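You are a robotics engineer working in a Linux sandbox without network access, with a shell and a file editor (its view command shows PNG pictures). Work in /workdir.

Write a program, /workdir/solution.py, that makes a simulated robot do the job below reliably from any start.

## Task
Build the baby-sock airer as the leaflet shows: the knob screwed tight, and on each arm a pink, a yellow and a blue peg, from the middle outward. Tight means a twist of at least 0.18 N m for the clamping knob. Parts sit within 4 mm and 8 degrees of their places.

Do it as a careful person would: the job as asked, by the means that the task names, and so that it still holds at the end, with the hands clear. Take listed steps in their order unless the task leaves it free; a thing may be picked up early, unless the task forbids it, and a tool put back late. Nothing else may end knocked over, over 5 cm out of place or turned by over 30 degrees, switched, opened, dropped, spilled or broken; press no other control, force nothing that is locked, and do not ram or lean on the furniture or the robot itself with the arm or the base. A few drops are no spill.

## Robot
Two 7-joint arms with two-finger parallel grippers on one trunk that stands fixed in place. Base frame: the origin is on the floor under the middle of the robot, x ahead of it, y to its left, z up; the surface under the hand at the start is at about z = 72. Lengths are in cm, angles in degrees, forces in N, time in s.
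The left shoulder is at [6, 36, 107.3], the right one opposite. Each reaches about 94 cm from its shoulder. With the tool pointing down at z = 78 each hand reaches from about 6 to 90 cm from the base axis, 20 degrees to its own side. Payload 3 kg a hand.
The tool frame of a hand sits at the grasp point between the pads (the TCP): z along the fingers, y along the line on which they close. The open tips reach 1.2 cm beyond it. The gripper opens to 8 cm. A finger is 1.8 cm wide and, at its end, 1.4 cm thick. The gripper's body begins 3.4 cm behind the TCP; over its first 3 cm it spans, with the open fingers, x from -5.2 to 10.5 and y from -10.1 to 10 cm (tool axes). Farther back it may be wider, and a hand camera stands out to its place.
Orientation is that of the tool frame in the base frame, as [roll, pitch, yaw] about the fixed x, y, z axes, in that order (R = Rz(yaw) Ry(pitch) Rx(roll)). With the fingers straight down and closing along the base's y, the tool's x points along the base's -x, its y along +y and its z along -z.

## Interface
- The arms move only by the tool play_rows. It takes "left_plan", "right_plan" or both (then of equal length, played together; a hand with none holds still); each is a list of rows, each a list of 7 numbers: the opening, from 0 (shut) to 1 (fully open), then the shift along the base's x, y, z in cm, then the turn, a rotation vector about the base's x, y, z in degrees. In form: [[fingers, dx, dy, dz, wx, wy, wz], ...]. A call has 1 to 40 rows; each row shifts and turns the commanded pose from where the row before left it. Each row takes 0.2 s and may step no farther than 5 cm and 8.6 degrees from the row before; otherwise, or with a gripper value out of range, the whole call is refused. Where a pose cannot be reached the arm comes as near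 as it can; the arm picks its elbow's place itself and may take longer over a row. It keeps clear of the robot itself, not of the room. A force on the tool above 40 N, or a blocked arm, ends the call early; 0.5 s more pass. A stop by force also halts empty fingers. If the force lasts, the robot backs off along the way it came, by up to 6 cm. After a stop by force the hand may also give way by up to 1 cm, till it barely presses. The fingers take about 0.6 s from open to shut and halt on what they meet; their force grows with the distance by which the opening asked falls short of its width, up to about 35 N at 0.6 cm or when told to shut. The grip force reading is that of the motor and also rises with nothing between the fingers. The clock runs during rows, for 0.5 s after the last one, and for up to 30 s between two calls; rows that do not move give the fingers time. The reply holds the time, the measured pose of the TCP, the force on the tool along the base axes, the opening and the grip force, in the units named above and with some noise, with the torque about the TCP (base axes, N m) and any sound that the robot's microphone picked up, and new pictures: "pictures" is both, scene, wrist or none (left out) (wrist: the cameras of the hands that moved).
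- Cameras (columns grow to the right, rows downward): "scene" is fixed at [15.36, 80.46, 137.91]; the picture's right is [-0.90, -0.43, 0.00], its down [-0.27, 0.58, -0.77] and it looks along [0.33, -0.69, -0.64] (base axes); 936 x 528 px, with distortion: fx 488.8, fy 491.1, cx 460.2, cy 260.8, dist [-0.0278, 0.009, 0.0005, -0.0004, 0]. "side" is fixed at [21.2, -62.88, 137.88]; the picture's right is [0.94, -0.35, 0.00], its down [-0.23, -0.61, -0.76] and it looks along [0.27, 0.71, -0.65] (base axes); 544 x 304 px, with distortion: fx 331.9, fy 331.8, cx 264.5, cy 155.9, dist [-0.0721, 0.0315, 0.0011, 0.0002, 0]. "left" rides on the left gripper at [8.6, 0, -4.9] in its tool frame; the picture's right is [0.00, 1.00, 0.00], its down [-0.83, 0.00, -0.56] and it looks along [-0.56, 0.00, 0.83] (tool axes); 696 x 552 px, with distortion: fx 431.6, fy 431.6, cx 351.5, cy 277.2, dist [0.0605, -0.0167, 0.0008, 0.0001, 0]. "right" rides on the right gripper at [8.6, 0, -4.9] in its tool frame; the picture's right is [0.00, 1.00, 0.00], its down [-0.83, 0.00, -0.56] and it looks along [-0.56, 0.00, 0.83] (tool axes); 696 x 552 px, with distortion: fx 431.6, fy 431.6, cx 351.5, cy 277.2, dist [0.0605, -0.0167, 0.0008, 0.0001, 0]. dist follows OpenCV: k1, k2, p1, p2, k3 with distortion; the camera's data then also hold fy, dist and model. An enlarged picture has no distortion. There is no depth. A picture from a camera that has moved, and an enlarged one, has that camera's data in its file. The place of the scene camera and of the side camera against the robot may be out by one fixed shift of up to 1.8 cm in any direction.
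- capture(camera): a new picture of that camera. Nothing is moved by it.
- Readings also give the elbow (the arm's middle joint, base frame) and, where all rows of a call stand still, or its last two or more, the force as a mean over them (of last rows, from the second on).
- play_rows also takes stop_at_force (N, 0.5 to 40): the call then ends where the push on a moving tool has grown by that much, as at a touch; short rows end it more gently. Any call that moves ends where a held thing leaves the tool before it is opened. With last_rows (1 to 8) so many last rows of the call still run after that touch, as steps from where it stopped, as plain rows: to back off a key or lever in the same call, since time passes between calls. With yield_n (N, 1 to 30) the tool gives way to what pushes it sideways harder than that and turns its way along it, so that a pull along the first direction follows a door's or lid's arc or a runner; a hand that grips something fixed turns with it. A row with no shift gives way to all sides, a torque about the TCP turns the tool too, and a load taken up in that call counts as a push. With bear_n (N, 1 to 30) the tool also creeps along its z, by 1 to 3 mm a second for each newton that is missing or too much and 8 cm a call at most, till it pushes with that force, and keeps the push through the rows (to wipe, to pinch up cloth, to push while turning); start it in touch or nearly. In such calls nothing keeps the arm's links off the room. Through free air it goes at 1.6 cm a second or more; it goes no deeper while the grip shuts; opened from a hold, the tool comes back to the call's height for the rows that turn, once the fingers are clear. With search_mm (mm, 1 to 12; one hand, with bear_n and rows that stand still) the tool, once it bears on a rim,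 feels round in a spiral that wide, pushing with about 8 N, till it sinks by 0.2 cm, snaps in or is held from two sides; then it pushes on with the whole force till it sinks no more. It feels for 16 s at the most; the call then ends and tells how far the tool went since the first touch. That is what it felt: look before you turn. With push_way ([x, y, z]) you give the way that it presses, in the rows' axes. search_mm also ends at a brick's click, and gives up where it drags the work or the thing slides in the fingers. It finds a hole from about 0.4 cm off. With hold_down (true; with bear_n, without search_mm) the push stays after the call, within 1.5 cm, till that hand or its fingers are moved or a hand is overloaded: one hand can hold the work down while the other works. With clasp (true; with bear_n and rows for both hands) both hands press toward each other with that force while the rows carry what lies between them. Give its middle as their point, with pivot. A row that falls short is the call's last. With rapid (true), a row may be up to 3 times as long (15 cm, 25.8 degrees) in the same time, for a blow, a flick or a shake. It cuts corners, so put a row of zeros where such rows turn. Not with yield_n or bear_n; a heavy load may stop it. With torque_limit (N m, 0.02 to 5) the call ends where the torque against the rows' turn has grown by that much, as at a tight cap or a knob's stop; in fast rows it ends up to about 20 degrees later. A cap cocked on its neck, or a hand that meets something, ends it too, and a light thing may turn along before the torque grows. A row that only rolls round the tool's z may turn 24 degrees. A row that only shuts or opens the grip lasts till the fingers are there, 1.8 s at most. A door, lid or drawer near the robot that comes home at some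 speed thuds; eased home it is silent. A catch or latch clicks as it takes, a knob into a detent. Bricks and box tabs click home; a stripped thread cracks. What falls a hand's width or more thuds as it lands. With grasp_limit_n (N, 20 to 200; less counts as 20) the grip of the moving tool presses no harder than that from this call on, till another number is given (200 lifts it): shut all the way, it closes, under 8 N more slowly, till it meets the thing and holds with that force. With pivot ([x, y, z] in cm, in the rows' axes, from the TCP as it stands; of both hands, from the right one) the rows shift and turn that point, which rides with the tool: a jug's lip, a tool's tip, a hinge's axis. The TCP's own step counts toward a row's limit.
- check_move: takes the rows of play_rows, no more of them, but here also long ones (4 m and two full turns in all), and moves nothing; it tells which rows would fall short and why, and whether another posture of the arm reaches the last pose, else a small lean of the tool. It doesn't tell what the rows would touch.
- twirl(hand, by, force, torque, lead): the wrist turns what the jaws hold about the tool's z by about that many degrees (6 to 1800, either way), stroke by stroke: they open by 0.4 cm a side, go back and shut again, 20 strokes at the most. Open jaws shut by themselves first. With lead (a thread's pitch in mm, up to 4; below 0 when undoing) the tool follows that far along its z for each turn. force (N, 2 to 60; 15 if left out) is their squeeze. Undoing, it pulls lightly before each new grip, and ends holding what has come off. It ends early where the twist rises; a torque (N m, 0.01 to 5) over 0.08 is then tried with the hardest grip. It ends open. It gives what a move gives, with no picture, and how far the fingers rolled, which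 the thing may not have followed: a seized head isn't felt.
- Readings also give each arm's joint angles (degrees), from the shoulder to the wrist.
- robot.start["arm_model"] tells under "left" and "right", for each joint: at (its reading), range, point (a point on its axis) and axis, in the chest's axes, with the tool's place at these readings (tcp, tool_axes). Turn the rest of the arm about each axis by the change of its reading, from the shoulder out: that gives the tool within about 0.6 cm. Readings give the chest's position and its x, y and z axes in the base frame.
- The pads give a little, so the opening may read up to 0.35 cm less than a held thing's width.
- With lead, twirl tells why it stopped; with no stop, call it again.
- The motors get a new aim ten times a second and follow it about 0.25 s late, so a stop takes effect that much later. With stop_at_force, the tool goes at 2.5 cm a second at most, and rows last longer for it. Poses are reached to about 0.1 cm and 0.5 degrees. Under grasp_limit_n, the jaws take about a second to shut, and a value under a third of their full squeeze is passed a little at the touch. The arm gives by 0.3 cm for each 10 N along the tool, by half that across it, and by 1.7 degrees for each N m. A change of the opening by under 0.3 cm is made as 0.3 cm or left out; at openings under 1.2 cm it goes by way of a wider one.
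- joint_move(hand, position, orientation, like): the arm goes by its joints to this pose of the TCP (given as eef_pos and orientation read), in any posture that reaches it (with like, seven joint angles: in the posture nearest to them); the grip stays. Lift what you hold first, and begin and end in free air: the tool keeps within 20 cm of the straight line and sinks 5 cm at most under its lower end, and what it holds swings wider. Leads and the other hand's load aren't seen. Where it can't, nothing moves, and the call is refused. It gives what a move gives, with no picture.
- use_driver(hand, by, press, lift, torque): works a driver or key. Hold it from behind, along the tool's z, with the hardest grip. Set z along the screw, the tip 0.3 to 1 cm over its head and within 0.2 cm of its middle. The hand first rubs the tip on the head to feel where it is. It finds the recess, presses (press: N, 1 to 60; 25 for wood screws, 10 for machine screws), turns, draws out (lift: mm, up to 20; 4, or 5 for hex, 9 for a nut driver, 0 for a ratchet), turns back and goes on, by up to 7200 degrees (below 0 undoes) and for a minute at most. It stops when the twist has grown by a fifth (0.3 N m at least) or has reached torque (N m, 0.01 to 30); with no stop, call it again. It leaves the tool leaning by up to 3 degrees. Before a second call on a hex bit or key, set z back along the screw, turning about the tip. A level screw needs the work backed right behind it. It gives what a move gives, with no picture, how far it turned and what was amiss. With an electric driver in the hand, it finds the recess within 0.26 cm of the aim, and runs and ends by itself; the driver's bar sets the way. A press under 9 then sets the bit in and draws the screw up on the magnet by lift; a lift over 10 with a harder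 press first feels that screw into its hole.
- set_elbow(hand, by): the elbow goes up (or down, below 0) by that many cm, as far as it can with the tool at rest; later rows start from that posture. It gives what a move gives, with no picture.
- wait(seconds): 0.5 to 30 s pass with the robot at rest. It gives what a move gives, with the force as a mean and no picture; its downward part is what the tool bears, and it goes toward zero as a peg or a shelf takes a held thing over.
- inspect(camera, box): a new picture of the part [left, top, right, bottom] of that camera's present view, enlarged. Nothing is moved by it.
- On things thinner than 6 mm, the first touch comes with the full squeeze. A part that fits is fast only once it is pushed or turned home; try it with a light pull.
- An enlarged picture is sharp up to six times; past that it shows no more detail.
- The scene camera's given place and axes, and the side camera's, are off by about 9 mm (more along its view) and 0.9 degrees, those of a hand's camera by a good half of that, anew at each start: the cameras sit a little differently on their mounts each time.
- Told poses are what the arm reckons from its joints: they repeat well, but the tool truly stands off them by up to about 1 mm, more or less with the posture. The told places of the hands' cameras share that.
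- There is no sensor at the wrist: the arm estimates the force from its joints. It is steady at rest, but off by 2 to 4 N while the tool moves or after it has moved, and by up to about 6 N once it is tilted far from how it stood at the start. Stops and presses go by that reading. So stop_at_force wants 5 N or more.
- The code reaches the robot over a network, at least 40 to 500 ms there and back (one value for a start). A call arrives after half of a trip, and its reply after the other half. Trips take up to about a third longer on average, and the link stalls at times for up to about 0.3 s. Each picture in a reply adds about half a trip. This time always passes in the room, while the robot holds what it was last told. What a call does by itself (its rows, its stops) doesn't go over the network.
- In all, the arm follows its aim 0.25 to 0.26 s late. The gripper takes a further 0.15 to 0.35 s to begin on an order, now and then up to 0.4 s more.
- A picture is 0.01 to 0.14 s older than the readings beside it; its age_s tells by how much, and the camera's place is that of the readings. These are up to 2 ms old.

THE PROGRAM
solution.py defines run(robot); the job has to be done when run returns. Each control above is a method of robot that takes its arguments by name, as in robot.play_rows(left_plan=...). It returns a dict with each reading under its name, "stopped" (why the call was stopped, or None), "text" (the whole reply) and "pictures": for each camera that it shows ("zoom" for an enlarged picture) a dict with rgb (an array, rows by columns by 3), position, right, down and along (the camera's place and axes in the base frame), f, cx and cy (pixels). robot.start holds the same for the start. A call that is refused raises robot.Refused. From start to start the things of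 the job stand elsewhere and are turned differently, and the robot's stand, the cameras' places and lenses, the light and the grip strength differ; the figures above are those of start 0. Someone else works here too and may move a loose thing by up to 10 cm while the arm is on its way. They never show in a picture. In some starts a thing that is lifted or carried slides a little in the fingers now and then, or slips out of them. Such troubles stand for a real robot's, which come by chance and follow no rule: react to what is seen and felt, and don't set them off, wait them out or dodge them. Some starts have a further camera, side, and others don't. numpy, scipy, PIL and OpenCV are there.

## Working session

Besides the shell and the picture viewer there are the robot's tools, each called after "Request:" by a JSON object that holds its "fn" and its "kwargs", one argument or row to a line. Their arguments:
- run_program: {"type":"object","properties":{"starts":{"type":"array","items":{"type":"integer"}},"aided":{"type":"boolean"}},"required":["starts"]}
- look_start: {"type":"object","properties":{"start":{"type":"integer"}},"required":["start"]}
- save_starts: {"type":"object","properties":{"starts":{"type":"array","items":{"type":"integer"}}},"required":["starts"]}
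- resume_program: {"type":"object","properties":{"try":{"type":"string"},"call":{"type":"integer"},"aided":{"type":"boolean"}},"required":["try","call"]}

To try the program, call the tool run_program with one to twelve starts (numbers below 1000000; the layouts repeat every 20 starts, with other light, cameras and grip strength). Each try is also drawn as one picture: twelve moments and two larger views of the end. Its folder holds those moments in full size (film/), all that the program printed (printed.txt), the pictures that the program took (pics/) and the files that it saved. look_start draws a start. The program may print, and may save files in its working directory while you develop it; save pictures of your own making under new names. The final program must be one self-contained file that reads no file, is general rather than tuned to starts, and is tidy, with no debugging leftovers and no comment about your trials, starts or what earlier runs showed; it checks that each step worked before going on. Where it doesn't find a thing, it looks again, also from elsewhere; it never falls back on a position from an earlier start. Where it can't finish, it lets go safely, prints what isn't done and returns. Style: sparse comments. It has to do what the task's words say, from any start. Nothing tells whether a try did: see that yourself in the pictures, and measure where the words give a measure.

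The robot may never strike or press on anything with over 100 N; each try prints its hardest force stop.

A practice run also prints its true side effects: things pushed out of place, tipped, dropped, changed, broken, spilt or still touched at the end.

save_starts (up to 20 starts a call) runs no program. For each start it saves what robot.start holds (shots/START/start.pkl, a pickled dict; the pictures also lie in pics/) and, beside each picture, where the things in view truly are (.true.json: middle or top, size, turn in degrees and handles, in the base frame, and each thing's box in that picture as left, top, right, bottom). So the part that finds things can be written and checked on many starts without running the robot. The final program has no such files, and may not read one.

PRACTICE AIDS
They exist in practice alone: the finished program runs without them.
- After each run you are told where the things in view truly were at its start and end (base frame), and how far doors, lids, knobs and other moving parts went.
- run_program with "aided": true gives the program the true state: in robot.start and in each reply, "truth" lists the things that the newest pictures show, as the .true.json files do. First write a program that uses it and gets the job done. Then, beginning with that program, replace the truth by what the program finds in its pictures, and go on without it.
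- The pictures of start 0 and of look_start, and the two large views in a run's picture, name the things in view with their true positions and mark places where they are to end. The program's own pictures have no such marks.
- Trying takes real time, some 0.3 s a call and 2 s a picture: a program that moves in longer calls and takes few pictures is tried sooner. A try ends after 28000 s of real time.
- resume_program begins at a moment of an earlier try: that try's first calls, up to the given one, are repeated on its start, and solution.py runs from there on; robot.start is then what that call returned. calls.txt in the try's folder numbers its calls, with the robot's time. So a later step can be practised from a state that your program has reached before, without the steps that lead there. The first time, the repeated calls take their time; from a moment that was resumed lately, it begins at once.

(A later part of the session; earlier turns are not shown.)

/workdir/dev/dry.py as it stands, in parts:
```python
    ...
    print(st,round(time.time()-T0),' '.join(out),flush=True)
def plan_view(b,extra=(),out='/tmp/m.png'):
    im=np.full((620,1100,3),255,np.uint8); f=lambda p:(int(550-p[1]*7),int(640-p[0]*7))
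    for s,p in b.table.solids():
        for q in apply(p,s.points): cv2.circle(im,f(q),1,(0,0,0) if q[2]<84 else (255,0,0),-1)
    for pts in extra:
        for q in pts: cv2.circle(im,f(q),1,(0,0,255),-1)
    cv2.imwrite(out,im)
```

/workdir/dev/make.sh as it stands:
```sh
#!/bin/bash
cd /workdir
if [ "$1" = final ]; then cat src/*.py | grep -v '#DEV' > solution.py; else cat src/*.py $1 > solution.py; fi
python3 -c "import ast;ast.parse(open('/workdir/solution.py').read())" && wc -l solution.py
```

View /workdir/runs/002_start0/pics/004_zoom.png

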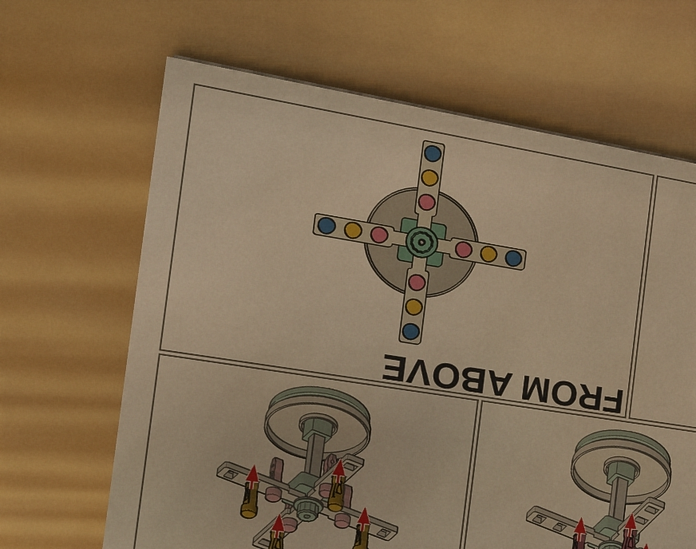

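Request:
{"fn": "run_program", "kwargs": {
  "starts": [100,101,102,103,104,105,106,107,108,109,110,111]
}}

```text
start 100: the program ran to its end; ended at 788 s after 326 calls; force stops 0; side effects: none; picture: runs/036_start100/film.png
truly, at the start (base frame, cm): weighted airer foot middle [46.9, 9.1, 74.3], turned -20.0 degrees; drip dish middle [46.3, 44.0, 73.4], turned -88.0 degrees; square mast middle [32.8, 31.5, 80.8], turned -88.0 degrees; square hub middle [33.9, 49.4, 73.6], turned 83.0 degrees; airer arm middle [50.3, -11.7, 74.4], turned -4.0 degrees; pink hanging peg middle [32.7, -17.5, 76.4], turned -94.0 degrees; yellow hanging peg middle [38.5, -13.9, 76.4], turned -94.0 degrees; blue hanging peg middle [33.2, -9.6, 76.4], turned -94.0 degrees; airer arm middle [49.9, -17.7, 74.4], turned -4.0 degrees; pink hanging peg middle [31.9, -29.5, 76.4], turned -94.0 degrees; yellow hanging peg middle [37.7, -25.9, 76.4], turned -94.0 degrees; blue hanging peg middle [32.4, -21.5, 76.4], turned -94.0 degrees; airer arm middle [49.5, -23.6, 74.4], turned -4.0 degrees; pink hanging peg middle [38.3, -17.9, 76.4], turned -94.0 degrees; yellow hanging peg middle [32.9, -13.5, 76.4], turned -94.0 degrees; blue hanging peg middle [38.8, -9.9, 76.4], turned -94.0 degrees
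truly, at the end (base frame, cm): weighted airer foot middle [46.9, 9.0, 74.3], turned -23.0 degrees; drip dish middle [46.9, 9.0, 74.5], turned -156.0 degrees; square mast middle [46.9, 9.0, 81.9], turned -112.0 degrees; square hub middle [46.9, 9.0, 86.8], turned -23.0 degrees; airer arm middle [44.0, 2.1, 87.4], turned -113.0 degrees; pink hanging peg middle [44.7, 3.9, 86.6], turned -111.0 degrees; yellow hanging peg middle [50.3, 17.3, 86.6], turned -113.0 degrees; blue hanging peg middle [42.1, -2.4, 86.7], turned -113.0 degrees; airer arm middle [49.8, 16.0, 87.4], turned 67.0 degrees; pink hanging peg middle [52.1, 6.8, 86.6], turned -22.0 degrees; yellow hanging peg middle [55.2, 5.6, 86.6], turned -23.0 degrees; blue hanging peg middle [58.3, 4.3, 86.6], turned -23.0 degrees; airer arm middle [53.9, 6.1, 87.4], turned -22.0 degrees; pink hanging peg middle [49.0, 14.2, 86.6], turned -113.0 degrees; yellow hanging peg middle [43.4, 0.7, 86.6], turned -112.0 degrees; blue hanging peg middle [51.7, 20.4, 86.6], turned -113.0 degrees

start 101: the program ran to its end; ended at 940 s after 350 calls; force stops 0; side effects: none; picture: runs/036_start101/film.png
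truly, at the start (base frame, cm): weighted airer foot middle [49.7, 7.2, 74.3], turned 63.0 degrees; drip dish middle [52.5, 42.9, 73.4], turned -91.0 degrees; square mast middle [38.4, 31.1, 80.8], turned -91.0 degrees; square hub middle [38.7, 45.6, 73.6], turned 112.0 degrees; airer arm middle [54.6, -18.2, 74.4], turned -4.0 degrees; pink hanging peg middle [37.1, -24.1, 76.4], turned -94.0 degrees; yellow hanging peg middle [42.9, -20.5, 76.4], turned -94.0 degrees; blue hanging peg middle [37.6, -16.1, 76.4], turned -94.0 degrees; airer arm middle [54.2, -24.2, 74.4], turned -4.0 degrees; pink hanging peg middle [36.3, -36.1, 76.4], turned -94.0 degrees; yellow hanging peg middle [42.2, -32.4, 76.4], turned -94.0 degrees; blue hanging peg middle [36.8, -28.1, 76.4], turned -94.0 degrees; airer arm middle [53.9, -30.2, 74.4], turned -4.0 degrees; pink hanging peg middle [42.7, -24.5, 76.4], turned -94.0 degrees; yellow hanging peg middle [37.3, -20.1, 76.4], turned -94.0 degrees; blue hanging peg middle [43.2, -16.5, 76.4], turned -94.0 degrees
truly, at the end (base frame, cm): weighted airer foot middle [49.7, 7.1, 74.3], turned 61.0 degrees; drip dish middle [49.7, 7.1, 74.5], turned -120.0 degrees; square mast middle [49.7, 7.1, 81.9], turned -119.0 degrees; square hub middle [49.7, 7.1, 86.8], turned 61.0 degrees; airer arm middle [46.0, 0.5, 87.4], turned -119.0 degrees; pink hanging peg middle [54.6, 4.4, 86.6], turned -29.0 degrees; yellow hanging peg middle [41.9, 11.5, 86.6], turned -29.0 degrees; blue hanging peg middle [55.8, 17.9, 86.6], turned -119.0 degrees; airer arm middle [56.3, 3.4, 87.4], turned -29.0 degrees; pink hanging peg middle [47.0, 2.2, 86.6], turned -119.0 degrees; yellow hanging peg middle [57.6, 2.7, 86.6], turned -29.0 degrees;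 blue hanging peg middle [43.7, -3.8, 86.7], turned -118.0 degrees; airer arm middle [43.1, 10.8, 87.4], turned 151.0 degrees; pink hanging peg middle [52.5, 12.0, 86.6], turned -119.0 degrees; yellow hanging peg middle [45.3, -0.7, 86.7], turned -119.0 degrees; blue hanging peg middle [38.9, 13.1, 86.6], turned -29.0 degrees

start 102: the program ran to its end; ended at 788 s after 315 calls; force stops 0; side effects: none; picture: runs/036_start102/film.png
truly, at the start (base frame, cm): weighted airer foot middle [45.8, -2.9, 74.3], turned 129.0 degrees; drip dish middle [46.3, 36.5, 73.4], turned -84.0 degrees; square mast middle [33.7, 23.1, 80.8], turned -84.0 degrees; square hub middle [32.3, 35.5, 73.6], turned -84.0 degrees; airer arm middle [49.5, -22.9, 74.4], turned -2.0 degrees; pink hanging peg middle [32.1, -29.3, 76.4], turned -92.0 degrees; yellow hanging peg middle [37.8, -25.5, 76.4], turned -92.0 degrees; blue hanging peg middle [32.4, -21.3, 76.4], turned -92.0 degrees; airer arm middle [49.3, -28.9, 74.4], turned -2.0 degrees; pink hanging peg middle [31.6, -41.3, 76.4], turned -92.0 degrees; yellow hanging peg middle [37.4, -37.5, 76.4], turned -92.0 degrees; blue hanging peg middle [31.9, -33.3, 76.4], turned -92.0 degrees; airer arm middle [49.0, -34.9, 74.4], turned -2.0 degrees; pink hanging peg middle [37.7, -29.5, 76.4], turned -92.0 degrees; yellow hanging peg middle [32.2, -25.3, 76.4], turned -92.0 degrees; blue hanging peg middle [38.0, -21.5, 76.4], turned -92.0 degrees
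truly, at the end (base frame, cm): weighted airer foot middle [45.7, -3.0, 74.3], turned 126.0 degrees; drip dish middle [45.7, -3.0, 74.5], turned -139.0 degrees; square mast middle [45.7, -3.0, 81.9], turned -55.0 degrees; square hub middle [45.6, -3.0, 86.8], turned -145.0 degrees; airer arm middle [50.0, -9.2, 87.4], turned -55.0 degrees; pink hanging peg middle [48.9, -7.6, 86.6], turned -55.0 degrees; yellow hanging peg middle [40.6, 4.5, 86.6], turned -56.0 degrees; blue hanging peg middle [55.9, 3.9, 86.6], turned -146.0 degrees; airer arm middle [51.9, 1.2, 87.4], turned 34.0 degrees; pink hanging peg middle [41.1, -6.2, 86.6], turned 35.0 degrees; yellow hanging peg middle [50.8, -10.4, 86.7], turned -54.0 degrees; blue hanging peg middle [38.7, 7.3, 86.6], turned -56.0 degrees; airer arm middle [41.4, 3.3, 87.4], turned 124.0 degrees; pink hanging peg middle [42.5, 1.7, 86.6], turned -57.0 degrees; yellow hanging peg middle [38.3, -8.1, 86.6], turned -145.0 degrees; blue hanging peg middle [52.8, -13.2, 86.7], turned -54.0 degrees

start 103: the program ran to its end; ended at 880 s after 345 calls; force stops 0; side effects: none; picture: runs/036_start103/film.png
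truly, at the start (base frame, cm): weighted airer foot middle [50.2, 8.2, 74.3], turned 162.0 degrees; drip dish middle [51.4, 44.0, 73.4], turned -89.0 degrees; square mast middle [37.8, 31.7, 80.8], turned -89.0 degrees; square hub middle [36.2, 47.0, 73.6], turned 104.0 degrees; airer arm middle [51.4, -12.0, 74.4], turned 1.0 degrees; pink hanging peg middle [34.4, -19.2, 76.4], turned -89.0 degrees; yellow hanging peg middle [39.9, -15.1, 76.4], turned -89.0 degrees; blue hanging peg middle [34.3, -11.2, 76.4], turned -89.0 degrees; airer arm middle [51.5, -18.0, 74.4], turned 1.0 degrees; pink hanging peg middle [34.5, -31.2, 76.4], turned -89.0 degrees; yellow hanging peg middle [40.1, -27.1, 76.4], turned -89.0 degrees; blue hanging peg middle [34.4, -23.2, 76.4], turned -89.0 degrees; airer arm middle [51.6, -24.0, 74.4], turned 1.0 degrees; pink hanging peg middle [40.0, -19.1, 76.4], turned -89.0 degrees; yellow hanging peg middle [34.3, -15.2, 76.4], turned -89.0 degrees; blue hanging peg middle [39.9, -11.1, 76.4], turned -89.0 degrees
truly, at the end (base frame, cm): weighted airer foot middle [50.2, 8.1, 74.3], turned 161.0 degrees; drip dish middle [50.2, 8.1, 74.5], turned -152.0 degrees; square mast middle [50.2, 8.2, 81.9], turned -109.0 degrees; square hub middle [50.1, 8.2, 86.8], turned 71.0 degrees; airer arm middle [47.7, 1.0, 87.4], turned -109.0 degrees; pink hanging peg middle [48.3, 2.8, 86.6], turned -109.0 degrees; yellow hanging peg middle [41.6, 11.0, 86.6], turned -18.0 degrees; blue hanging peg middle [54.6, 19.7, 86.6], turned -112.0 degrees; airer arm middle [52.8, 15.2, 87.4], turned 68.0 degrees; pink hanging peg middle [55.4, 6.2, 86.6], turned -20.0 degrees; yellow hanging peg middle [58.5, 5.1, 86.6], turned -20.0 degrees; blue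 hanging peg middle [46.1, -3.6, 86.6], turned -109.0 degrees; airer arm middle [57.2, 5.6, 87.4], turned -20.0 degrees; pink hanging peg middle [52.1, 13.4, 86.6], turned -112.0 degrees; yellow hanging peg middle [53.4, 16.5, 86.6], turned -112.0 degrees; blue hanging peg middle [38.3, 12.0, 86.6], turned -18.0 degrees

start 104: the program ran to its end; ended at 1144 s after 345 calls; force stops 0; side effects: none; picture: runs/036_start104/film.png
truly, at the start (base frame, cm): weighted airer foot middle [59.2, 5.7, 74.3], turned -177.0 degrees; drip dish middle [63.0, 35.0, 73.4], turned -90.0 degrees; square mast middle [49.1, 23.0, 80.8], turned -90.0 degrees; square hub middle [49.5, 30.5, 73.6], turned 53.0 degrees; airer arm middle [62.2, -22.6, 74.4], turned 1.0 degrees; pink hanging peg middle [45.1, -29.8, 76.4], turned -89.0 degrees; yellow hanging peg middle [50.6, -25.7, 76.4], turned -89.0 degrees; blue hanging peg middle [45.0, -21.8, 76.4], turned -89.0 degrees; airer arm middle [62.2, -28.6, 74.4], turned 1.0 degrees; pink hanging peg middle [45.2, -41.8, 76.4], turned -89.0 degrees; yellow hanging peg middle [50.7, -37.7, 76.4], turned -89.0 degrees; blue hanging peg middle [45.1, -33.8, 76.4], turned -89.0 degrees; airer arm middle [62.3, -34.6, 74.4], turned 1.0 degrees; pink hanging peg middle [50.7, -29.7, 76.4], turned -89.0 degrees; yellow hanging peg middle [45.0, -25.8, 76.4], turned -89.0 degrees; blue hanging peg middle [50.6, -21.7, 76.4], turned -89.0 degrees
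truly, at the end (base frame, cm): weighted airer foot middle [58.9, 5.4, 74.3], turned 177.0 degrees; drip dish middle [58.9, 5.4, 74.5], turned -138.0 degrees; square mast middle [58.9, 5.5, 81.9], turned -93.0 degrees; square hub middle [58.9, 5.5, 86.8], turned -4.0 degrees; airer arm middle [66.4, 4.8, 87.4], turned -5.0 degrees; pink hanging peg middle [58.5, -0.1, 86.6], turned -94.0 degrees; yellow hanging peg middle [59.6, 14.4, 86.6], turned -94.0 degrees; blue hanging peg middle [57.9, -6.9, 86.7], turned -94.0 degrees; airer arm middle [58.3, -2.1, 87.4], turned -94.0 degrees; pink hanging peg middle [53.3, 5.9, 86.6], turned -5.0 degrees; yellow hanging peg middle [67.8, 4.7, 86.6], turned -5.0 degrees; blue hanging peg middle [46.5, 6.4, 86.6], turned -4.0 degrees; airer arm middle [51.3, 6.1, 87.4], turned 176.0 degrees; pink hanging peg middle [59.4, 11.1, 86.6], turned -95.0 degrees; yellow hanging peg middle [58.2, -3.5, 86.7], turned -95.0 degrees; blue hanging peg middle [59.8, 17.9, 86.6], turned -94.0 degrees

start 105: the program ran to its end; ended at 870 s after 333 calls; force stops 0; side effects: none; picture: runs/036_start105/film.png
truly, at the start (base frame, cm): weighted airer foot middle [49.2, 8.3, 74.3], turned 83.0 degrees; drip dish middle [51.9, 46.5, 73.4], turned -93.0 degrees; square mast middle [37.3, 35.3, 80.8], turned -93.0 degrees; square hub middle [38.9, 52.7, 73.6], turned 166.0 degrees; airer arm middle [52.0, -11.0, 74.4], turned 4.0 degrees; pink hanging peg middle [35.4, -19.1, 76.4], turned -86.0 degrees; yellow hanging peg middle [40.7, -14.8, 76.4], turned -86.0 degrees; blue hanging peg middle [34.9, -11.1, 76.4], turned -86.0 degrees; airer arm middle [52.4, -17.0, 74.4], turned 4.0 degrees; pink hanging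 peg middle [36.2, -31.1, 76.4], turned -86.0 degrees; yellow hanging peg middle [41.5, -26.7, 76.4], turned -86.0 degrees; blue hanging peg middle [35.7, -23.1, 76.4], turned -86.0 degrees; airer arm middle [52.9, -22.9, 74.4], turned 4.0 degrees; pink hanging peg middle [41.0, -18.7, 76.4], turned -86.0 degrees; yellow hanging peg middle [35.1, -15.1, 76.4], turned -86.0 degrees; blue hanging peg middle [40.4, -10.8, 76.4], turned -86.0 degrees
truly, at the end (base frame, cm): weighted airer foot middle [49.2, 8.3, 74.3], turned 80.0 degrees; drip dish middle [49.2, 8.3, 74.5], turned -150.0 degrees; square mast middle [49.2, 8.3, 81.9], turned -100.0 degrees; square hub middle [49.2, 8.2, 86.8], turned 79.0 degrees; airer arm middle [47.7, 0.8, 87.4], turned -101.0 degrees; pink hanging peg middle [48.1, 2.8, 86.6], turned -101.0 degrees; yellow hanging peg middle [58.0, 6.4, 86.6], turned -12.0 degrees; blue hanging peg middle [46.7, -3.9, 86.7], turned -101.0 degrees; airer arm middle [50.6, 15.7, 87.4], turned 79.0 degrees; pink hanging peg middle [54.7, 7.1, 86.6], turned -13.0 degrees; yellow hanging peg middle [40.3, 10.0, 86.6], turned -12.0 degrees; blue hanging peg middle [61.3, 5.7, 86.6], turned -12.0 degrees; airer arm middle [41.8, 9.7, 87.4], turned 168.0 degrees; pink hanging peg middle [50.3, 13.8, 86.6], turned -101.0 degrees; yellow hanging peg middle [47.4, -0.6, 86.7], turned -101.0 degrees; blue hanging peg middle [51.5, 20.4, 86.6], turned -101.0 degrees

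start 106: the program ran to its end; ended at 848 s after 334 calls; force stops 0; side effects: none; picture: runs/036_start106/film.png
truly, at the start (base frame, cm): weighted airer foot middle [52.5, -0.6, 74.3], turned -157.0 degrees; drip dish middle [56.9, 43.7, 73.4], turned -90.0 degrees; square mast middle [43.0, 31.7, 80.8], turned -90.0 degrees; square hub middle [43.3, 42.8, 73.6], turned 81.0 degrees; airer arm middle [60.9, -17.9, 74.4], turned -4.0 degrees; pink hanging peg middle [43.2, -23.6, 76.4], turned -94.0 degrees; yellow hanging peg middle [49.1, -20.0, 76.4], turned -94.0 degrees; blue hanging peg middle [43.9, -15.6, 76.4], turned -94.0 degrees; airer arm middle [60.4, -23.9, 74.4], turned -4.0 degrees; pink hanging peg middle [42.3, -35.5, 76.4], turned -94.0 degrees; yellow hanging peg middle [48.2, -32.0, 76.4], turned -94.0 degrees; blue hanging peg middle [42.9, -27.6, 76.4], turned -94.0 degrees; airer arm middle [60.0, -29.9, 74.4], turned -4.0 degrees; pink hanging peg middle [48.8, -24.0, 76.4], turned -94.0 degrees; yellow hanging peg middle [43.6, -19.6, 76.4], turned -94.0 degrees; blue hanging peg middle [49.5, -16.0, 76.4], turned -94.0 degrees
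truly, at the end (base frame, cm): weighted airer foot middle [52.4, -0.7, 74.3], turned -159.0 degrees; drip dish middle [52.4, -0.8, 74.5], turned -158.0 degrees; square mast middle [52.4, -0.7, 81.9], turned -159.0 degrees; square hub middle [52.4, -0.7, 86.8], turned 20.0 degrees; airer arm middle [54.9, -7.8, 87.4], turned -71.0 degrees; pink hanging peg middle [54.3, -5.9, 86.6], turned -71.0 degrees; yellow hanging peg middle [49.5, 7.8, 86.6], turned -71.0 degrees; blue hanging peg middle [64.1, 3.5, 86.6], turned -160.0 degrees; airer arm middle [59.5, 1.9, 87.4], turned 20.0 degrees; pink hanging peg middle [47.2, -2.5, 86.6], turned 19.0 degrees; yellow hanging peg middle [43.9, -3.6, 86.7], turned 19.0 degrees; blue hanging peg middle [48.4, 11.0, 86.6], turned -71.0 degrees; airer arm middle [49.9, 6.5, 87.4], turned 109.0 degrees; pink hanging peg middle [50.6, 4.6, 86.6], turned -71.0 degrees; yellow hanging peg middle [60.9, 2.3, 86.6], turned -161.0 degrees; blue hanging peg middle [40.7, -4.8, 86.7], turned 19.0 degrees

start 107: the program ran to its end; ended at 765 s after 319 calls; force stops 0; side effects: none; picture: runs/036_start107/film.png
truly, at the start (base frame, cm): weighted airer foot middle [47.7, 11.4, 74.3], turned 51.0 degrees; drip dish middle [52.2, 43.5, 73.4], turned -91.0 degrees; square mast middle [38.0, 31.8, 80.8], turned -91.0 degrees; square hub middle [37.3, 39.2, 73.6], turned -129.0 degrees; airer arm middle [54.8, -12.0, 74.4], turned -1.0 degrees; pink hanging peg middle [37.5, -18.8, 76.4], turned -91.0 degrees; yellow hanging peg middle [43.2, -14.8, 76.4], turned -91.0 degrees; blue hanging peg middle [37.6, -10.8, 76.4], turned -91.0 degrees; airer arm middle [54.7, -18.0, 74.4], turned -1.0 degrees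; pink hanging peg middle [37.4, -30.8, 76.4], turned -91.0 degrees; yellow hanging peg middle [43.0, -26.8, 76.4], turned -91.0 degrees; blue hanging peg middle [37.5, -22.8, 76.4], turned -91.0 degrees; airer arm middle [54.6, -24.0, 74.4], turned -1.0 degrees; pink hanging peg middle [43.1, -18.8, 76.4], turned -91.0 degrees; yellow hanging peg middle [37.6, -14.8, 76.4], turned -91.0 degrees; blue hanging peg middle [43.2, -10.8, 76.4], turned -91.0 degrees
truly, at the end (base frame, cm): weighted airer foot middle [47.7, 11.3, 74.3], turned 50.0 degrees; drip dish middle [47.6, 11.3, 74.5], turned -131.0 degrees; square mast middle [47.7, 11.4, 81.9], turned -130.0 degrees; square hub middle [47.7, 11.4, 86.8], turned -130.0 degrees; airer arm middle [42.8, 5.6, 87.4], turned -131.0 degrees; pink hanging peg middle [44.0, 7.2, 86.6], turned -131.0 degrees; yellow hanging peg middle [53.5, 18.2, 86.6], turned -130.0 degrees; blue hanging peg middle [39.6, 2.0, 86.6], turned -131.0 degrees; airer arm middle [52.6, 17.1, 87.4], turned 50.0 degrees; pink hanging peg middle [43.5, 15.0, 86.6], turned -40.0 degrees; yellow hanging peg middle [54.6, 5.6, 86.6], turned -40.0 degrees; blue hanging peg middle [38.3, 19.4, 86.6], turned -40.0 degrees; airer arm middle [53.5, 6.5, 87.4], turned -40.0 degrees; pink hanging peg middle [51.3, 15.7, 86.6], turned -130.0 degrees; yellow hanging peg middle [41.8, 4.6, 86.6], turned -131.0 degrees; blue hanging peg middle [55.7, 20.8, 86.6], turned -130.0 degrees

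start 108: the program ran to its end; ended at 892 s after 335 calls; force stops 0; side effects: none; picture: runs/036_start108/film.png
truly, at the start (base frame, cm): weighted airer foot middle [40.8, 6.8, 74.3], turned -45.0 degrees; drip dish middle [46.4, 38.9, 73.4], turned -87.0 degrees; square mast middle [33.1, 26.2, 80.8], turned -87.0 degrees; square hub middle [32.4, 41.0, 73.6], turned 43.0 degrees; airer arm middle [49.4, -17.5, 74.4], turned 0.0 degrees; pink hanging peg middle [32.2, -24.5, 76.4], turned -90.0 degrees; yellow hanging peg middle [37.8, -20.5, 76.4], turned -90.0 degrees; blue hanging peg middle [32.2, -16.5, 76.4], turned -90.0 degrees; airer arm middle [49.4, -23.5, 74.4], turned 0.0 degrees; pink hanging peg middle [32.2, -36.5, 76.4], turned -90.0 degrees; yellow hanging peg middle [37.8, -32.5, 76.4], turned -90.0 degrees; blue hanging peg middle [32.2, -28.5, 76.4], turned -90.0 degrees; airer arm middle [49.4, -29.5, 74.4], turned 0.0 degrees; pink hanging peg middle [37.8, -24.5, 76.4], turned -90.0 degrees; yellow hanging peg middle [32.2, -20.5, 76.4], turned -90.0 degrees; blue hanging peg middle [37.8, -16.5, 76.4], turned -90.0 degrees
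truly, at the end (base frame, cm): weighted airer foot middle [40.8, 6.8, 74.3], turned -45.0 degrees; drip dish middle [40.9, 6.9, 74.5], turned -133.0 degrees; square mast middle [40.8, 6.9, 81.9], turned -135.0 degrees; square hub middle [40.9, 6.9, 86.8], turned 45.0 degrees; airer arm middle [35.5, 1.6, 87.4], turned -135.0 degrees; pink hanging peg middle [44.8, 2.9, 86.6], turned -46.0 degrees; yellow hanging peg middle [47.1, 0.4, 86.6], turned -46.0 degrees; blue hanging peg middle [32.1, -1.9, 86.7], turned -135.0 degrees; airer arm middle [46.2, 1.5, 87.4], turned -46.0 degrees; pink hanging peg middle [36.9, 10.8, 86.6], turned -43.0 degrees; yellow hanging peg middle [47.3, 13.1, 86.6], turned -137.0 degrees; blue hanging peg middle [49.8, 15.4, 86.6], turned -135.0 degrees; airer arm middle [46.3, 12.1, 87.4], turned 44.0 degrees; pink hanging peg middle [36.9, 2.9, 86.6], turned -135.0 degrees; yellow hanging peg middle [34.5, 0.6, 86.7], turned -135.0 degrees; blue hanging peg middle [31.9, 15.5, 86.6], turned -43.0 degrees

start 109: the program ran to its end; ended at 738 s after 308 calls; force stops 0; side effects: none; picture: runs/036_start109/film.png
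truly, at the start (base frame, cm): weighted airer foot middle [46.6, 7.8, 74.3], turned -38.0 degrees; drip dish middle [46.8, 42.1, 73.4], turned -92.0 degrees; square mast middle [32.6, 30.5, 80.8], turned -92.0 degrees; square hub middle [32.2, 46.5, 73.6], turned -42.0 degrees; airer arm middle [49.5, -15.6, 74.4], turned 1.0 degrees; pink hanging peg middle [32.5, -23.1, 76.4], turned -89.0 degrees; yellow hanging peg middle [38.0, -18.9, 76.4], turned -89.0 degrees; blue hanging peg middle [32.3, -15.1, 76.4], turned -89.0 degrees; airer arm middle [49.6, -21.6, 74.4], turned 1.0 degrees; pink hanging peg middle [32.8, -35.1, 76.4], turned -89.0 degrees; yellow hanging peg middle [38.3, -30.9, 76.4], turned -89.0 degrees; blue hanging peg middle [32.6, -27.1, 76.4], turned -89.0 degrees; airer arm middle [49.8, -27.6, 74.4], turned 1.0 degrees; pink hanging peg middle [38.1, -22.9, 76.4], turned -89.0 degrees; yellow hanging peg middle [32.4, -19.1, 76.4], turned -89.0 degrees; blue hanging peg middle [37.9, -14.9, 76.4], turned -89.0 degrees
truly, at the end (base frame, cm): weighted airer foot middle [46.6, 7.8, 74.3], turned -38.0 degrees; drip dish middle [46.6, 7.8, 74.5], turned -130.0 degrees; square mast middle [46.6, 7.8, 81.9], turned -128.0 degrees; square hub middle [46.6, 7.8, 86.8], turned -129.0 degrees; airer arm middle [41.9, 1.9, 87.4], turned -128.0 degrees; pink hanging peg middle [50.1, 12.1, 86.6], turned -127.0 degrees; yellow hanging peg middle [53.6, 2.1, 86.6], turned -40.0 degrees; blue hanging peg middle [39.0, -1.9, 86.6], turned -127.0 degrees; airer arm middle [51.4, 13.7, 87.4], turned 51.0 degrees; pink hanging peg middle [50.9, 4.3, 86.6], turned -38.0 degrees; yellow hanging peg middle [39.7, 13.5, 86.6], turned -40.0 degrees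; blue hanging peg middle [54.4, 17.4, 86.6], turned -129.0 degrees; airer arm middle [52.5, 3.0, 87.4], turned -39.0 degrees; pink hanging peg middle [43.1, 3.4, 86.6], turned -127.0 degrees; yellow hanging peg middle [52.2, 14.8, 86.6], turned -129.0 degrees; blue hanging peg middle [56.2, -0.1, 86.6], turned -39.0 degrees

start 110: the program ran to its end; ended at 762 s after 319 calls; force stops 0; side effects: none; picture: runs/036_start110/film.png
truly, at the start (base frame, cm): weighted airer foot middle [48.5, 2.8, 74.3], turned -43.0 degrees; drip dish middle [50.3, 35.7, 73.4], turned -86.0 degrees; square mast middle [37.3, 22.8, 80.8], turned -86.0 degrees; square hub middle [36.9, 33.2, 73.6], turned 105.0 degrees; airer arm middle [53.6, -22.5, 74.4], turned -6.0 degrees; pink hanging peg middle [35.9, -27.7, 76.4], turned -96.0 degrees; yellow hanging peg middle [41.8, -24.3, 76.4], turned -96.0 degrees; blue hanging peg middle [36.7, -19.8, 76.4], turned -96.0 degrees; airer arm middle [53.0, -28.5, 74.4], turned -6.0 degrees; pink hanging peg middle [34.6, -39.6, 76.4], turned -96.0 degrees; yellow hanging peg middle [40.6, -36.2, 76.4], turned -96.0 degrees; blue hanging peg middle [35.4, -31.7, 76.4], turned -96.0 degrees; airer arm middle [52.4, -34.4, 74.4], turned -6.0 degrees; pink hanging peg middle [41.4, -28.3, 76.4], turned -96.0 degrees; yellow hanging peg middle [36.3, -23.7, 76.4], turned -96.0 degrees; blue hanging peg middle [42.3, -20.3, 76.4], turned -96.0 degrees
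truly, at the end (base frame, cm): weighted airer foot middle [48.5, 2.8, 74.3], turned -44.0 degrees; drip dish middle [48.5, 2.8, 74.5], turned -130.0 degrees; square mast middle [48.5, 2.8, 81.9], turned -134.0 degrees; square hub middle [48.4, 2.8, 86.8], turned 45.0 degrees; airer arm middle [53.8, -2.6, 87.4], turned -45.0 degrees; pink hanging peg middle [52.4, 6.7, 86.6], turned -135.0 degrees; yellow hanging peg middle [42.0, 9.1, 86.6], turned -44.0 degrees; blue hanging peg middle [57.2, 11.5, 86.6], turned -135.0 degrees; airer arm middle [53.8, 8.1, 87.4], turned 45.0 degrees; pink hanging peg middle [44.5, -1.1, 86.6], turned -135.0 degrees; yellow hanging peg middle [54.7, -3.6, 86.6], turned -45.0 degrees; blue hanging peg middle [39.7, -6.0, 86.6], turned -135.0 degrees; airer arm middle [43.0, 8.1, 87.4], turned 136.0 degrees; pink hanging peg middle [44.4, 6.7, 86.6], turned -44.0 degrees; yellow hanging peg middle [42.1, -3.6, 86.6], turned -134.0 degrees; blue hanging peg middle [39.6, 11.4, 86.6], turned -44.0 degrees

start 111: the program ran to its end; ended at 735 s after 314 calls; force stops 0; side effects: none; picture: runs/036_start111/film.png
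truly, at the start (base frame, cm): weighted airer foot middle [51.8, 6.4, 74.3], turned 58.0 degrees; drip dish middle [50.9, 45.4, 73.4], turned -87.0 degrees; square mast middle [37.7, 32.7, 80.8], turned -87.0 degrees; square hub middle [36.9, 45.2, 73.6], turned -87.0 degrees; airer arm middle [53.8, -10.8, 74.4], turned -1.0 degrees; pink hanging peg middle [36.6, -17.6, 76.4], turned -91.0 degrees; yellow hanging peg middle [42.2, -13.7, 76.4], turned -91.0 degrees; blue hanging peg middle [36.7, -9.6, 76.4], turned -91.0 degrees; airer arm middle [53.7, -16.8, 74.4], turned -1.0 degrees; pink hanging peg middle [36.5, -29.6, 76.4], turned -91.0 degrees; yellow hanging peg middle [42.1, -25.7, 76.4], turned -91.0 degrees; blue hanging peg middle [36.5, -21.6, 76.4], turned -91.0 degrees; airer arm middle [53.7, -22.8, 74.4], turned -1.0 degrees; pink hanging peg middle [42.2, -17.7, 76.4], turned -91.0 degrees; yellow hanging peg middle [36.6, -13.6, 76.4], turned -91.0 degrees; blue hanging peg middle [42.3, -9.7, 76.4], turned -91.0 degrees
truly, at the end (base frame, cm): weighted airer foot middle [51.6, 6.4, 74.3], turned 54.0 degrees; drip dish middle [51.6, 6.3, 74.5], turned -123.0 degrees; square mast middle [51.7, 6.3, 81.9], turned -127.0 degrees; square hub middle [51.6, 6.3, 86.8], turned -128.0 degrees; airer arm middle [47.1, 0.3, 87.4], turned -127.0 degrees; pink hanging peg middle [56.0, 2.9, 86.6], turned -39.0 degrees; yellow hanging peg middle [44.5, 11.9, 86.6], turned -38.0 degrees; blue hanging peg middle [44.2, -3.6, 86.6], turned -127.0 degrees; airer arm middle [56.2, 12.4, 87.4], turned 54.0 degrees; pink hanging peg middle [48.3, 1.9, 86.6], turned -126.0 degrees; yellow hanging peg middle [58.7, 0.7, 86.6], turned -38.0 degrees;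 blue hanging peg middle [59.0, 16.3, 86.6], turned -126.0 degrees; airer arm middle [57.6, 1.7, 87.4], turned -38.0 degrees; pink hanging peg middle [55.0, 10.8, 86.6], turned -125.0 degrees; yellow hanging peg middle [57.0, 13.6, 86.6], turned -126.0 degrees; blue hanging peg middle [61.4, -1.4, 86.6], turned -37.0 degrees
```

```bash
cd /workdir; ls runs/036_start100 runs/036_start100/film; cat runs/036_start*/printed.txt | head; head -5 runs/036_start101/calls.txt | cut -c1-300; grep -i twirl runs/036_start101/calls.txt | cut -c1-400
python3 - <<'E'
import glob,cv2,numpy as np
ims=[]
for s in range(100,112):
    f=sorted(glob.glob(f'/workdir/runs/036_start{s}/pics/*.png'))[-1]
    im=cv2.imread(f); h,w=im.shape[:2]; im=im[20:h-80,120:w-120]; im=cv2.resize(im,(380,380),interpolation=cv2.INTER_AREA)
    cv2.putText(im,str(s),(5,22),0,0.7,(0,0,255),2); ims.append(im)
cv2.imwrite('/tmp/m.png',np.vstack([np.hstack(ims[i:i+4]) for i in (0,4,8)]))
E
```

```text
runs/036_start100:
calls.txt
film
film.png
pics
printed.txt
solution.py

runs/036_start100/film:
00_0s.png
01_50s.png
02_75s.png
03_99s.png
04_130s.png
05_164s.png
06_193s.png
07_244s.png
08_436s.png
09_540s.png
10_667s.png
11_788s.png
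1 2.0 s play_rows
2 2.4 s capture
3 3.3 s capture
4 25.5 s play_rows
5 26.0 s capture
162 397.5 s twirl
163 458.7 s twirl
164 494.2 s twirl
```

View /tmp/m.png

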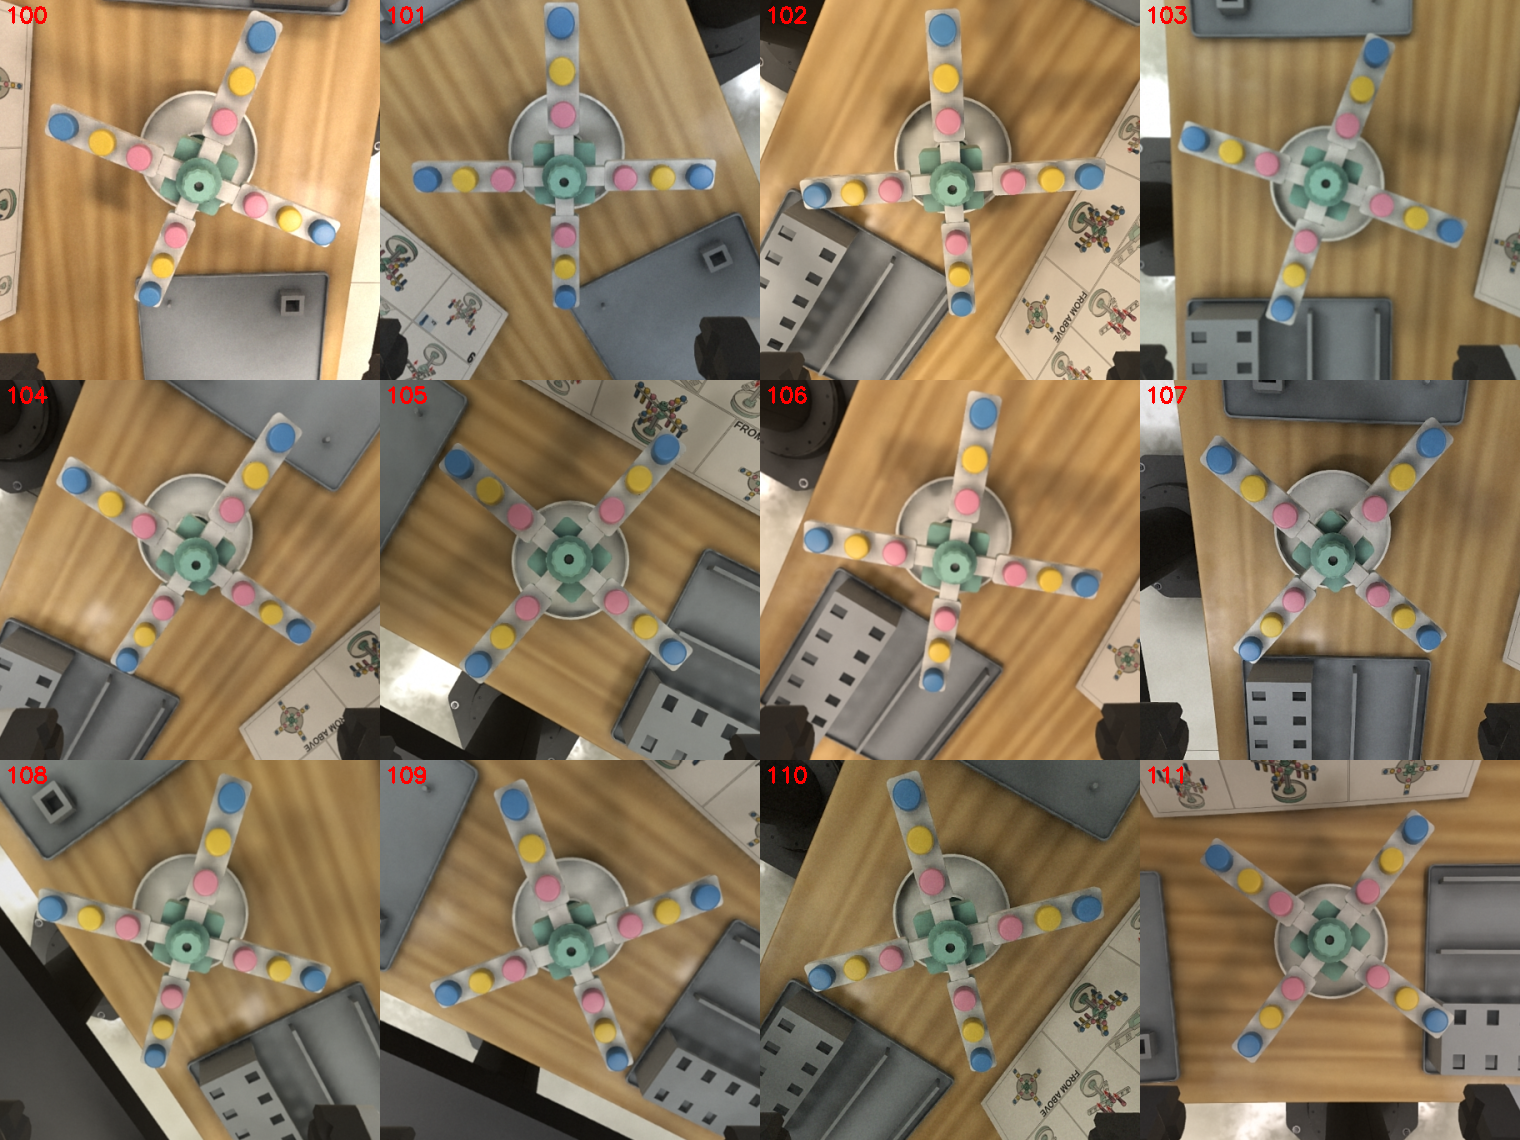

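```bash
cd /workdir; grep -h "twirl" runs/035_start2[3-7]/log.txt runs/029_start4*/log.txt | grep -i "torque" | cut -c1-520 | head -8; for s in $(seq 100 111); do echo $s twirls $(grep -c twirl runs/036_start$s/calls.txt) waits $(grep -c wait runs/036_start$s/calls.txt) captures: $(grep capture runs/036_start$s/calls.txt | awk '{printf "%s ", $1}'); done
```

```text
[252 705]     . twirl r 0 [50.08  8.13 91.07] F [ 1.4 -0.5 -0.7] w 4.56 q [ 37  24   8 110  -4  46  59] the twist at the wrist rose to the torque asked for {'fingers rolled': 330.0, 'strokes': 4}
[199 589]     . twirl r 0 [49.12  8.27 90.8 ] F [-0.3 -1.2  1.2] w 4.49 q [ 52  24  -7 112   4  45  15] the twist at the wrist rose to the torque asked for {'fingers rolled': 293.0, 'strokes': 4}
[172 513]     . twirl l 0 [52.49 -0.52 91.29] F [1.  0.2 0.2] w 4.54 q [  -5   26   44  118  -25   45 -158] the twist at the wrist rose to the torque asked for {'fingers rolled': 150.0, 'strokes': 3}
[224 602]     . twirl l 0 [47.72 11.45 91.18] F [ 2.4 -0.8 -0.4] w 4.44 q [-18   6  48 140  -8  36 -51] the twist at the wrist rose to the torque asked for {'fingers rolled': 2.0, 'strokes': 2}
[136 391]     . twirl l 0 [49.74  7.1  90.81] F [ 3.4 -0.6  0.8] w 4.26 q [  6  11  27 132  -8  38 -34] the twist at the wrist rose to the torque asked for {'fingers rolled': 227.0, 'strokes': 4}
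[138 391]     . twirl l 0 [50.19  8.2  90.97] F [0.  1.3 1. ] w 4.25 q [ -1  12  33 132 -10  39 -66] the twist at the wrist rose to the torque asked for {'fingers rolled': 184.0, 'strokes': 4}
[139 464]     . twirl l 0 [49.12  8.2  91.1 ] F [-0.9  0.1 -0.4] w 4.52 q [ 16   8  16 135  -2  37 -22] the twist at the wrist rose to the torque asked for {'fingers rolled': 184.0, 'strokes': 4}
[130 371]     . twirl l 0 [52.2  -0.47 91.03] F [-0.1  0.5 -1.1] w 4.25 q [   0   24   40  118  -22   44 -128] the twist at the wrist rose to the torque asked for {'fingers rolled': 154.0, 'strokes': 3}
100 twirls 3 waits 0 captures: 2 3 5 6 8 9 12 17 23 57 59 66 73 75 82 90 92 94 102 109 111 113 121 146 324
101 twirls 3 waits 0 captures: 2 3 5 6 8 9 12 17 24 42 69 71 79 86 89 98 105 107 115 122 124 127 131 171 348
102 twirls 3 waits 0 captures: 2 3 5 6 8 9 12 17 22 56 58 65 72 74 82 89 91 99 106 108 116 139 313
103 twirls 3 waits 0 captures: 2 3 5 6 8 9 12 17 23 35 46 71 73 81 88 90 99 107 109 116 123 125 133 161 343
104 twirls 3 waits 12 captures: 2 3 5 6 8 9 12 17 22 55 57 65 72 74 81 101 107 111 113 166 343
105 twirls 3 waits 0 captures: 2 3 5 6 8 9 12 17 22 54 56 64 71 73 80 90 101 103 105 114 121 123 132 156 331
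106 twirls 3 waits 0 captures: 2 3 5 6 8 9 12 17 22 54 56 63 70 72 79 86 88 95 102 104 112 138 332
107 twirls 3 waits 0 captures: 2 3 5 6 8 9 12 17 22 54 56 64 71 73 76 80 88 90 98 105 107 115 136 317
108 twirls 3 waits 0 captures: 2 3 5 6 8 9 12 17 22 43 73 75 83 91 93 100 107 109 117 124 126 133 154 333
109 twirls 3 waits 0 captures: 2 3 5 6 8 9 12 17 22 56 58 65 72 74 81 89 91 98 105 107 114 136 306
110 twirls 3 waits 0 captures: 2 3 5 6 8 9 12 17 22 54 56 63 70 72 81 88 90 99 138 317
111 twirls 3 waits 0 captures: 2 3 5 6 8 9 12 17 22 54 56 63 70 72 79 87 89 97 104 106 113 138 312
```

```bash
cd /workdir; cat dev/x_tw.py; cat dev/resume.py; grep -n "twirl" runs/036_start104/calls.txt runs/036_start109/calls.txt; tail -4 runs/036_start109/calls.txt runs/036_start104/calls.txt 2>/dev/null || (tail -n 4 runs/036_start109/calls.txt; tail -n 4 runs/036_start104/calls.txt)
```

```text
def run(robot):
    b = Builder(robot)
    h = b.right
    for q in ([12, 31, 55, 101, -32, 61, 0], [-25, -20, 60, 140, 7, 59, -76], [-70, 25, 120, 120, -20, 59, -30]):
        p = h.arm.forward(np.array([q], float))[0][0]
        try:
            r = robot.joint_move(hand='right', position=p[:3, 3].tolist(), orientation=Rotation.from_matrix(p[:3, :3]).as_euler("xyz", degrees=True).tolist(), like=q)
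        except robot.Refused as e:
            print('refused', e, p[:3, 3]); continue
        h.read(r); h.aim = h.pose; print(r['t'], h.pose[:3, 3], h.joints)
        like = h.arm.inverse(h.aim)[0][0]
        print('  swing', np.abs(h.arm.forward(np.linspace(h.joints, like, 9))[0][:, :3, 3] - h.pose[:3, 3]).max(0))
        h.untwist(); print('  ', DEV['t'], h.pose[:3, 3], h.joints, h.force)
        h.follow([shift(z=z) @ h.aim for z in (1, 2, 2)]); print('  ', h.pose[:3, 3], h.joints, h.force)
import sys,pickle,base64,os
exec(open('/workdir/dev/lib.py').read())
run=sys.argv[1]; d=loadall(f'/workdir/runs/{run}/tables.pkl')[-1]
d['cams']={v['hand']:(v['mount'],v['wood']) for v in run_views(run).values()}
jf='def joints_for'+open('/workdir/dev/state.py').read().split('def joints_for')[1]
open('/tmp/x.py','w').write(f'''
import base64
D=pickle.loads(base64.b64decode({base64.b64encode(pickle.dumps(d))!r}))
{jf}
def run(robot):
    robot.start["pictures"] = {{n: robot.capture(camera=n)["pictures"][n] for n in ("left","right")}}
    b=Builder(robot); t=b.table; t.rack,t.tray,t.height=D['rack'],D['tray'],D['height']
    for h in b.hands: h.mount,h.wood=D['cams'][h.name]
    for n,pose,lost,seated,home in D['parts']:
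        p=Part(KINDS[n],pose); p.lost,p.seated,p.home,p.origin=lost,seated,home,home; t.parts.append(p)
    for p in t.parts:
        c=dict(dish='foot',mast='foot',hub='mast',arm='hub',knob='mast').get(p.name)
        if c and p.seated: p.attach(t.named(c)[0])
    b.front=t.named('foot')[0].middle[0]+15; part=t.parts[D['i']]
    try: b.mount(part.name,joints_for(b,part))
    except Impasse as e: print(e)
    b.withdraw()
''')
os.system('/workdir/dev/make.sh /tmp/x.py'); print('call',d['n'])
os.system(f"tail -4 /workdir/runs/{run}/calls.txt | cut -c1-100; tail -4 /workdir/runs/{run}/log.txt | cut -c1-100")
runs/036_start104/calls.txt:158:158 681.5 s twirl
runs/036_start104/calls.txt:159:159 742.6 s twirl
runs/036_start104/calls.txt:160:160 778.0 s twirl
runs/036_start109/calls.txt:127:127 285.7 s twirl
runs/036_start109/calls.txt:128:128 349.0 s twirl
runs/036_start109/calls.txt:129:129 384.8 s twirl
305 731.8 s play_rows
306 731.9 s capture
307 736.6 s play_rows
308 738.0 s play_rows
342 1139.3 s play_rows
343 1139.5 s capture
344 1140.5 s play_rows
345 1143.5 s play_rows
```

```bash
cd /workdir; cat > dev/x_torque.py <<'E'
def run(robot):
    s = robot.start
    n = "left" if s["left_eef_pos"][2] < s["right_eef_pos"][2] else "right"
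    def go(rows):
        return robot.play_rows(**{n + "_plan": rows})
    print("open", s[n + "_torque"], s[n + "_gripper_width"])
    r = go([[0, 0, 0, 0, 0, 0, 0]] * 2)
    print("shut", r[n + "_torque"], r[n + "_gripper_width"])
    out = []
    for i in range(40):
        r = go([[0, 0, 0, 0, 0, 0, 0.25 if i < 20 else 2]])
        out.append(f'{r[n + "_orientation"][2]}:{r[n + "_torque"][2]}')
    print(" ".join(out))
    r = go([[0.6, 0, 0, 0, 0, 0, 0]] * 3)
    print("open", r[n + "_torque"])
E
cp dev/x_torque.py solution.py
```

```text
(no output)
```

Request:
{"fn": "resume_program", "kwargs": {
  "try": "036_start109",
  "call": 129
}}

```text
start 109: the program ran to its end; ended at 422 s after 42 calls; force stops 0; side effects: none; picture: runs/037_start109/film.png
truly, at the start (base frame, cm): weighted airer foot middle [46.6, 7.8, 74.3], turned -38.0 degrees; drip dish middle [46.8, 42.1, 73.4], turned -92.0 degrees; square mast middle [32.6, 30.5, 80.8], turned -92.0 degrees; square hub middle [32.2, 46.5, 73.6], turned -42.0 degrees; airer arm middle [49.5, -15.6, 74.4], turned 1.0 degrees; pink hanging peg middle [32.5, -23.1, 76.4], turned -89.0 degrees; yellow hanging peg middle [38.0, -18.9, 76.4], turned -89.0 degrees; blue hanging peg middle [32.3, -15.1, 76.4], turned -89.0 degrees; airer arm middle [49.6, -21.6, 74.4], turned 1.0 degrees; pink hanging peg middle [32.8, -35.1, 76.4], turned -89.0 degrees; yellow hanging peg middle [38.3, -30.9, 76.4], turned -89.0 degrees; blue hanging peg middle [32.6, -27.1, 76.4], turned -89.0 degrees; airer arm middle [49.8, -27.6, 74.4], turned 1.0 degrees; pink hanging peg middle [38.1, -22.9, 76.4], turned -89.0 degrees; yellow hanging peg middle [32.4, -19.1, 76.4], turned -89.0 degrees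; blue hanging peg middle [37.9, -14.9, 76.4], turned -89.0 degrees
truly, at the end (base frame, cm): weighted airer foot middle [46.6, 7.8, 74.3], turned -37.0 degrees; drip dish middle [46.6, 7.8, 74.5], turned -130.0 degrees; square mast middle [46.6, 7.8, 81.9], turned -126.0 degrees; square hub middle [46.6, 7.8, 86.8], turned -127.0 degrees; airer arm middle [42.1, 1.7, 87.4], turned -127.0 degrees; pink hanging peg middle [32.5, -23.1, 76.4], turned -89.0 degrees; yellow hanging peg middle [38.0, -18.9, 76.4], turned -89.0 degrees; blue hanging peg middle [32.3, -15.1, 76.4], turned -89.0 degrees; airer arm middle [51.1, 13.8, 87.4], turned 53.0 degrees; pink hanging peg middle [32.8, -35.1, 76.4], turned -89.0 degrees; yellow hanging peg middle [38.3, -30.9, 76.4], turned -89.0 degrees; blue hanging peg middle [32.6, -27.1, 76.4], turned -89.0 degrees; airer arm middle [52.7, 3.2, 87.4], turned -37.0 degrees; pink hanging peg middle [38.1, -22.9, 76.4], turned -89.0 degrees; yellow hanging peg middle [32.4, -19.1, 76.4], turned -89.0 degrees; blue hanging peg middle [37.9, -14.9, 76.4], turned -89.0 degrees
open [-0.04, 0.02, -0.05] 4.24
shut [-0.05, 0.04, -0.04] 2.83
141.7:-0.05 141.7:-0.04 142.1:-0.01 142.1:-0.01 142.5:-0.03 142.7:-0.14 142.8:-0.13 143.1:-0.26 143.2:-0.21 143.3:-0.23 143.5:-0.25 144.1:-0.36 144.2:-0.32 144.3:-0.31 145.0:-0.34 145.0:-0.29 145.2:-0.31 145.4:-0.31 145.5:-0.3 146.1:-0.4 148.2:-0.27 150.2:-0.32 152.1:-0.21 154.0:-0.25 156.2:-0.37 158.3:-0.11 160.2:-0.07 162.3:-0.03 164.5:-0.07 166.5:-0.01 168.4:-0.07 170.3:-0.11 172.2:-0.1 174.3:-0.31 176.6:-0.14 178.4:-0.16 -179.7:-0.12 -177.5:-0.1 -175.4:-0.07 -173.6:-0.12
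open [-0.03, 0.19, -0.11]
```

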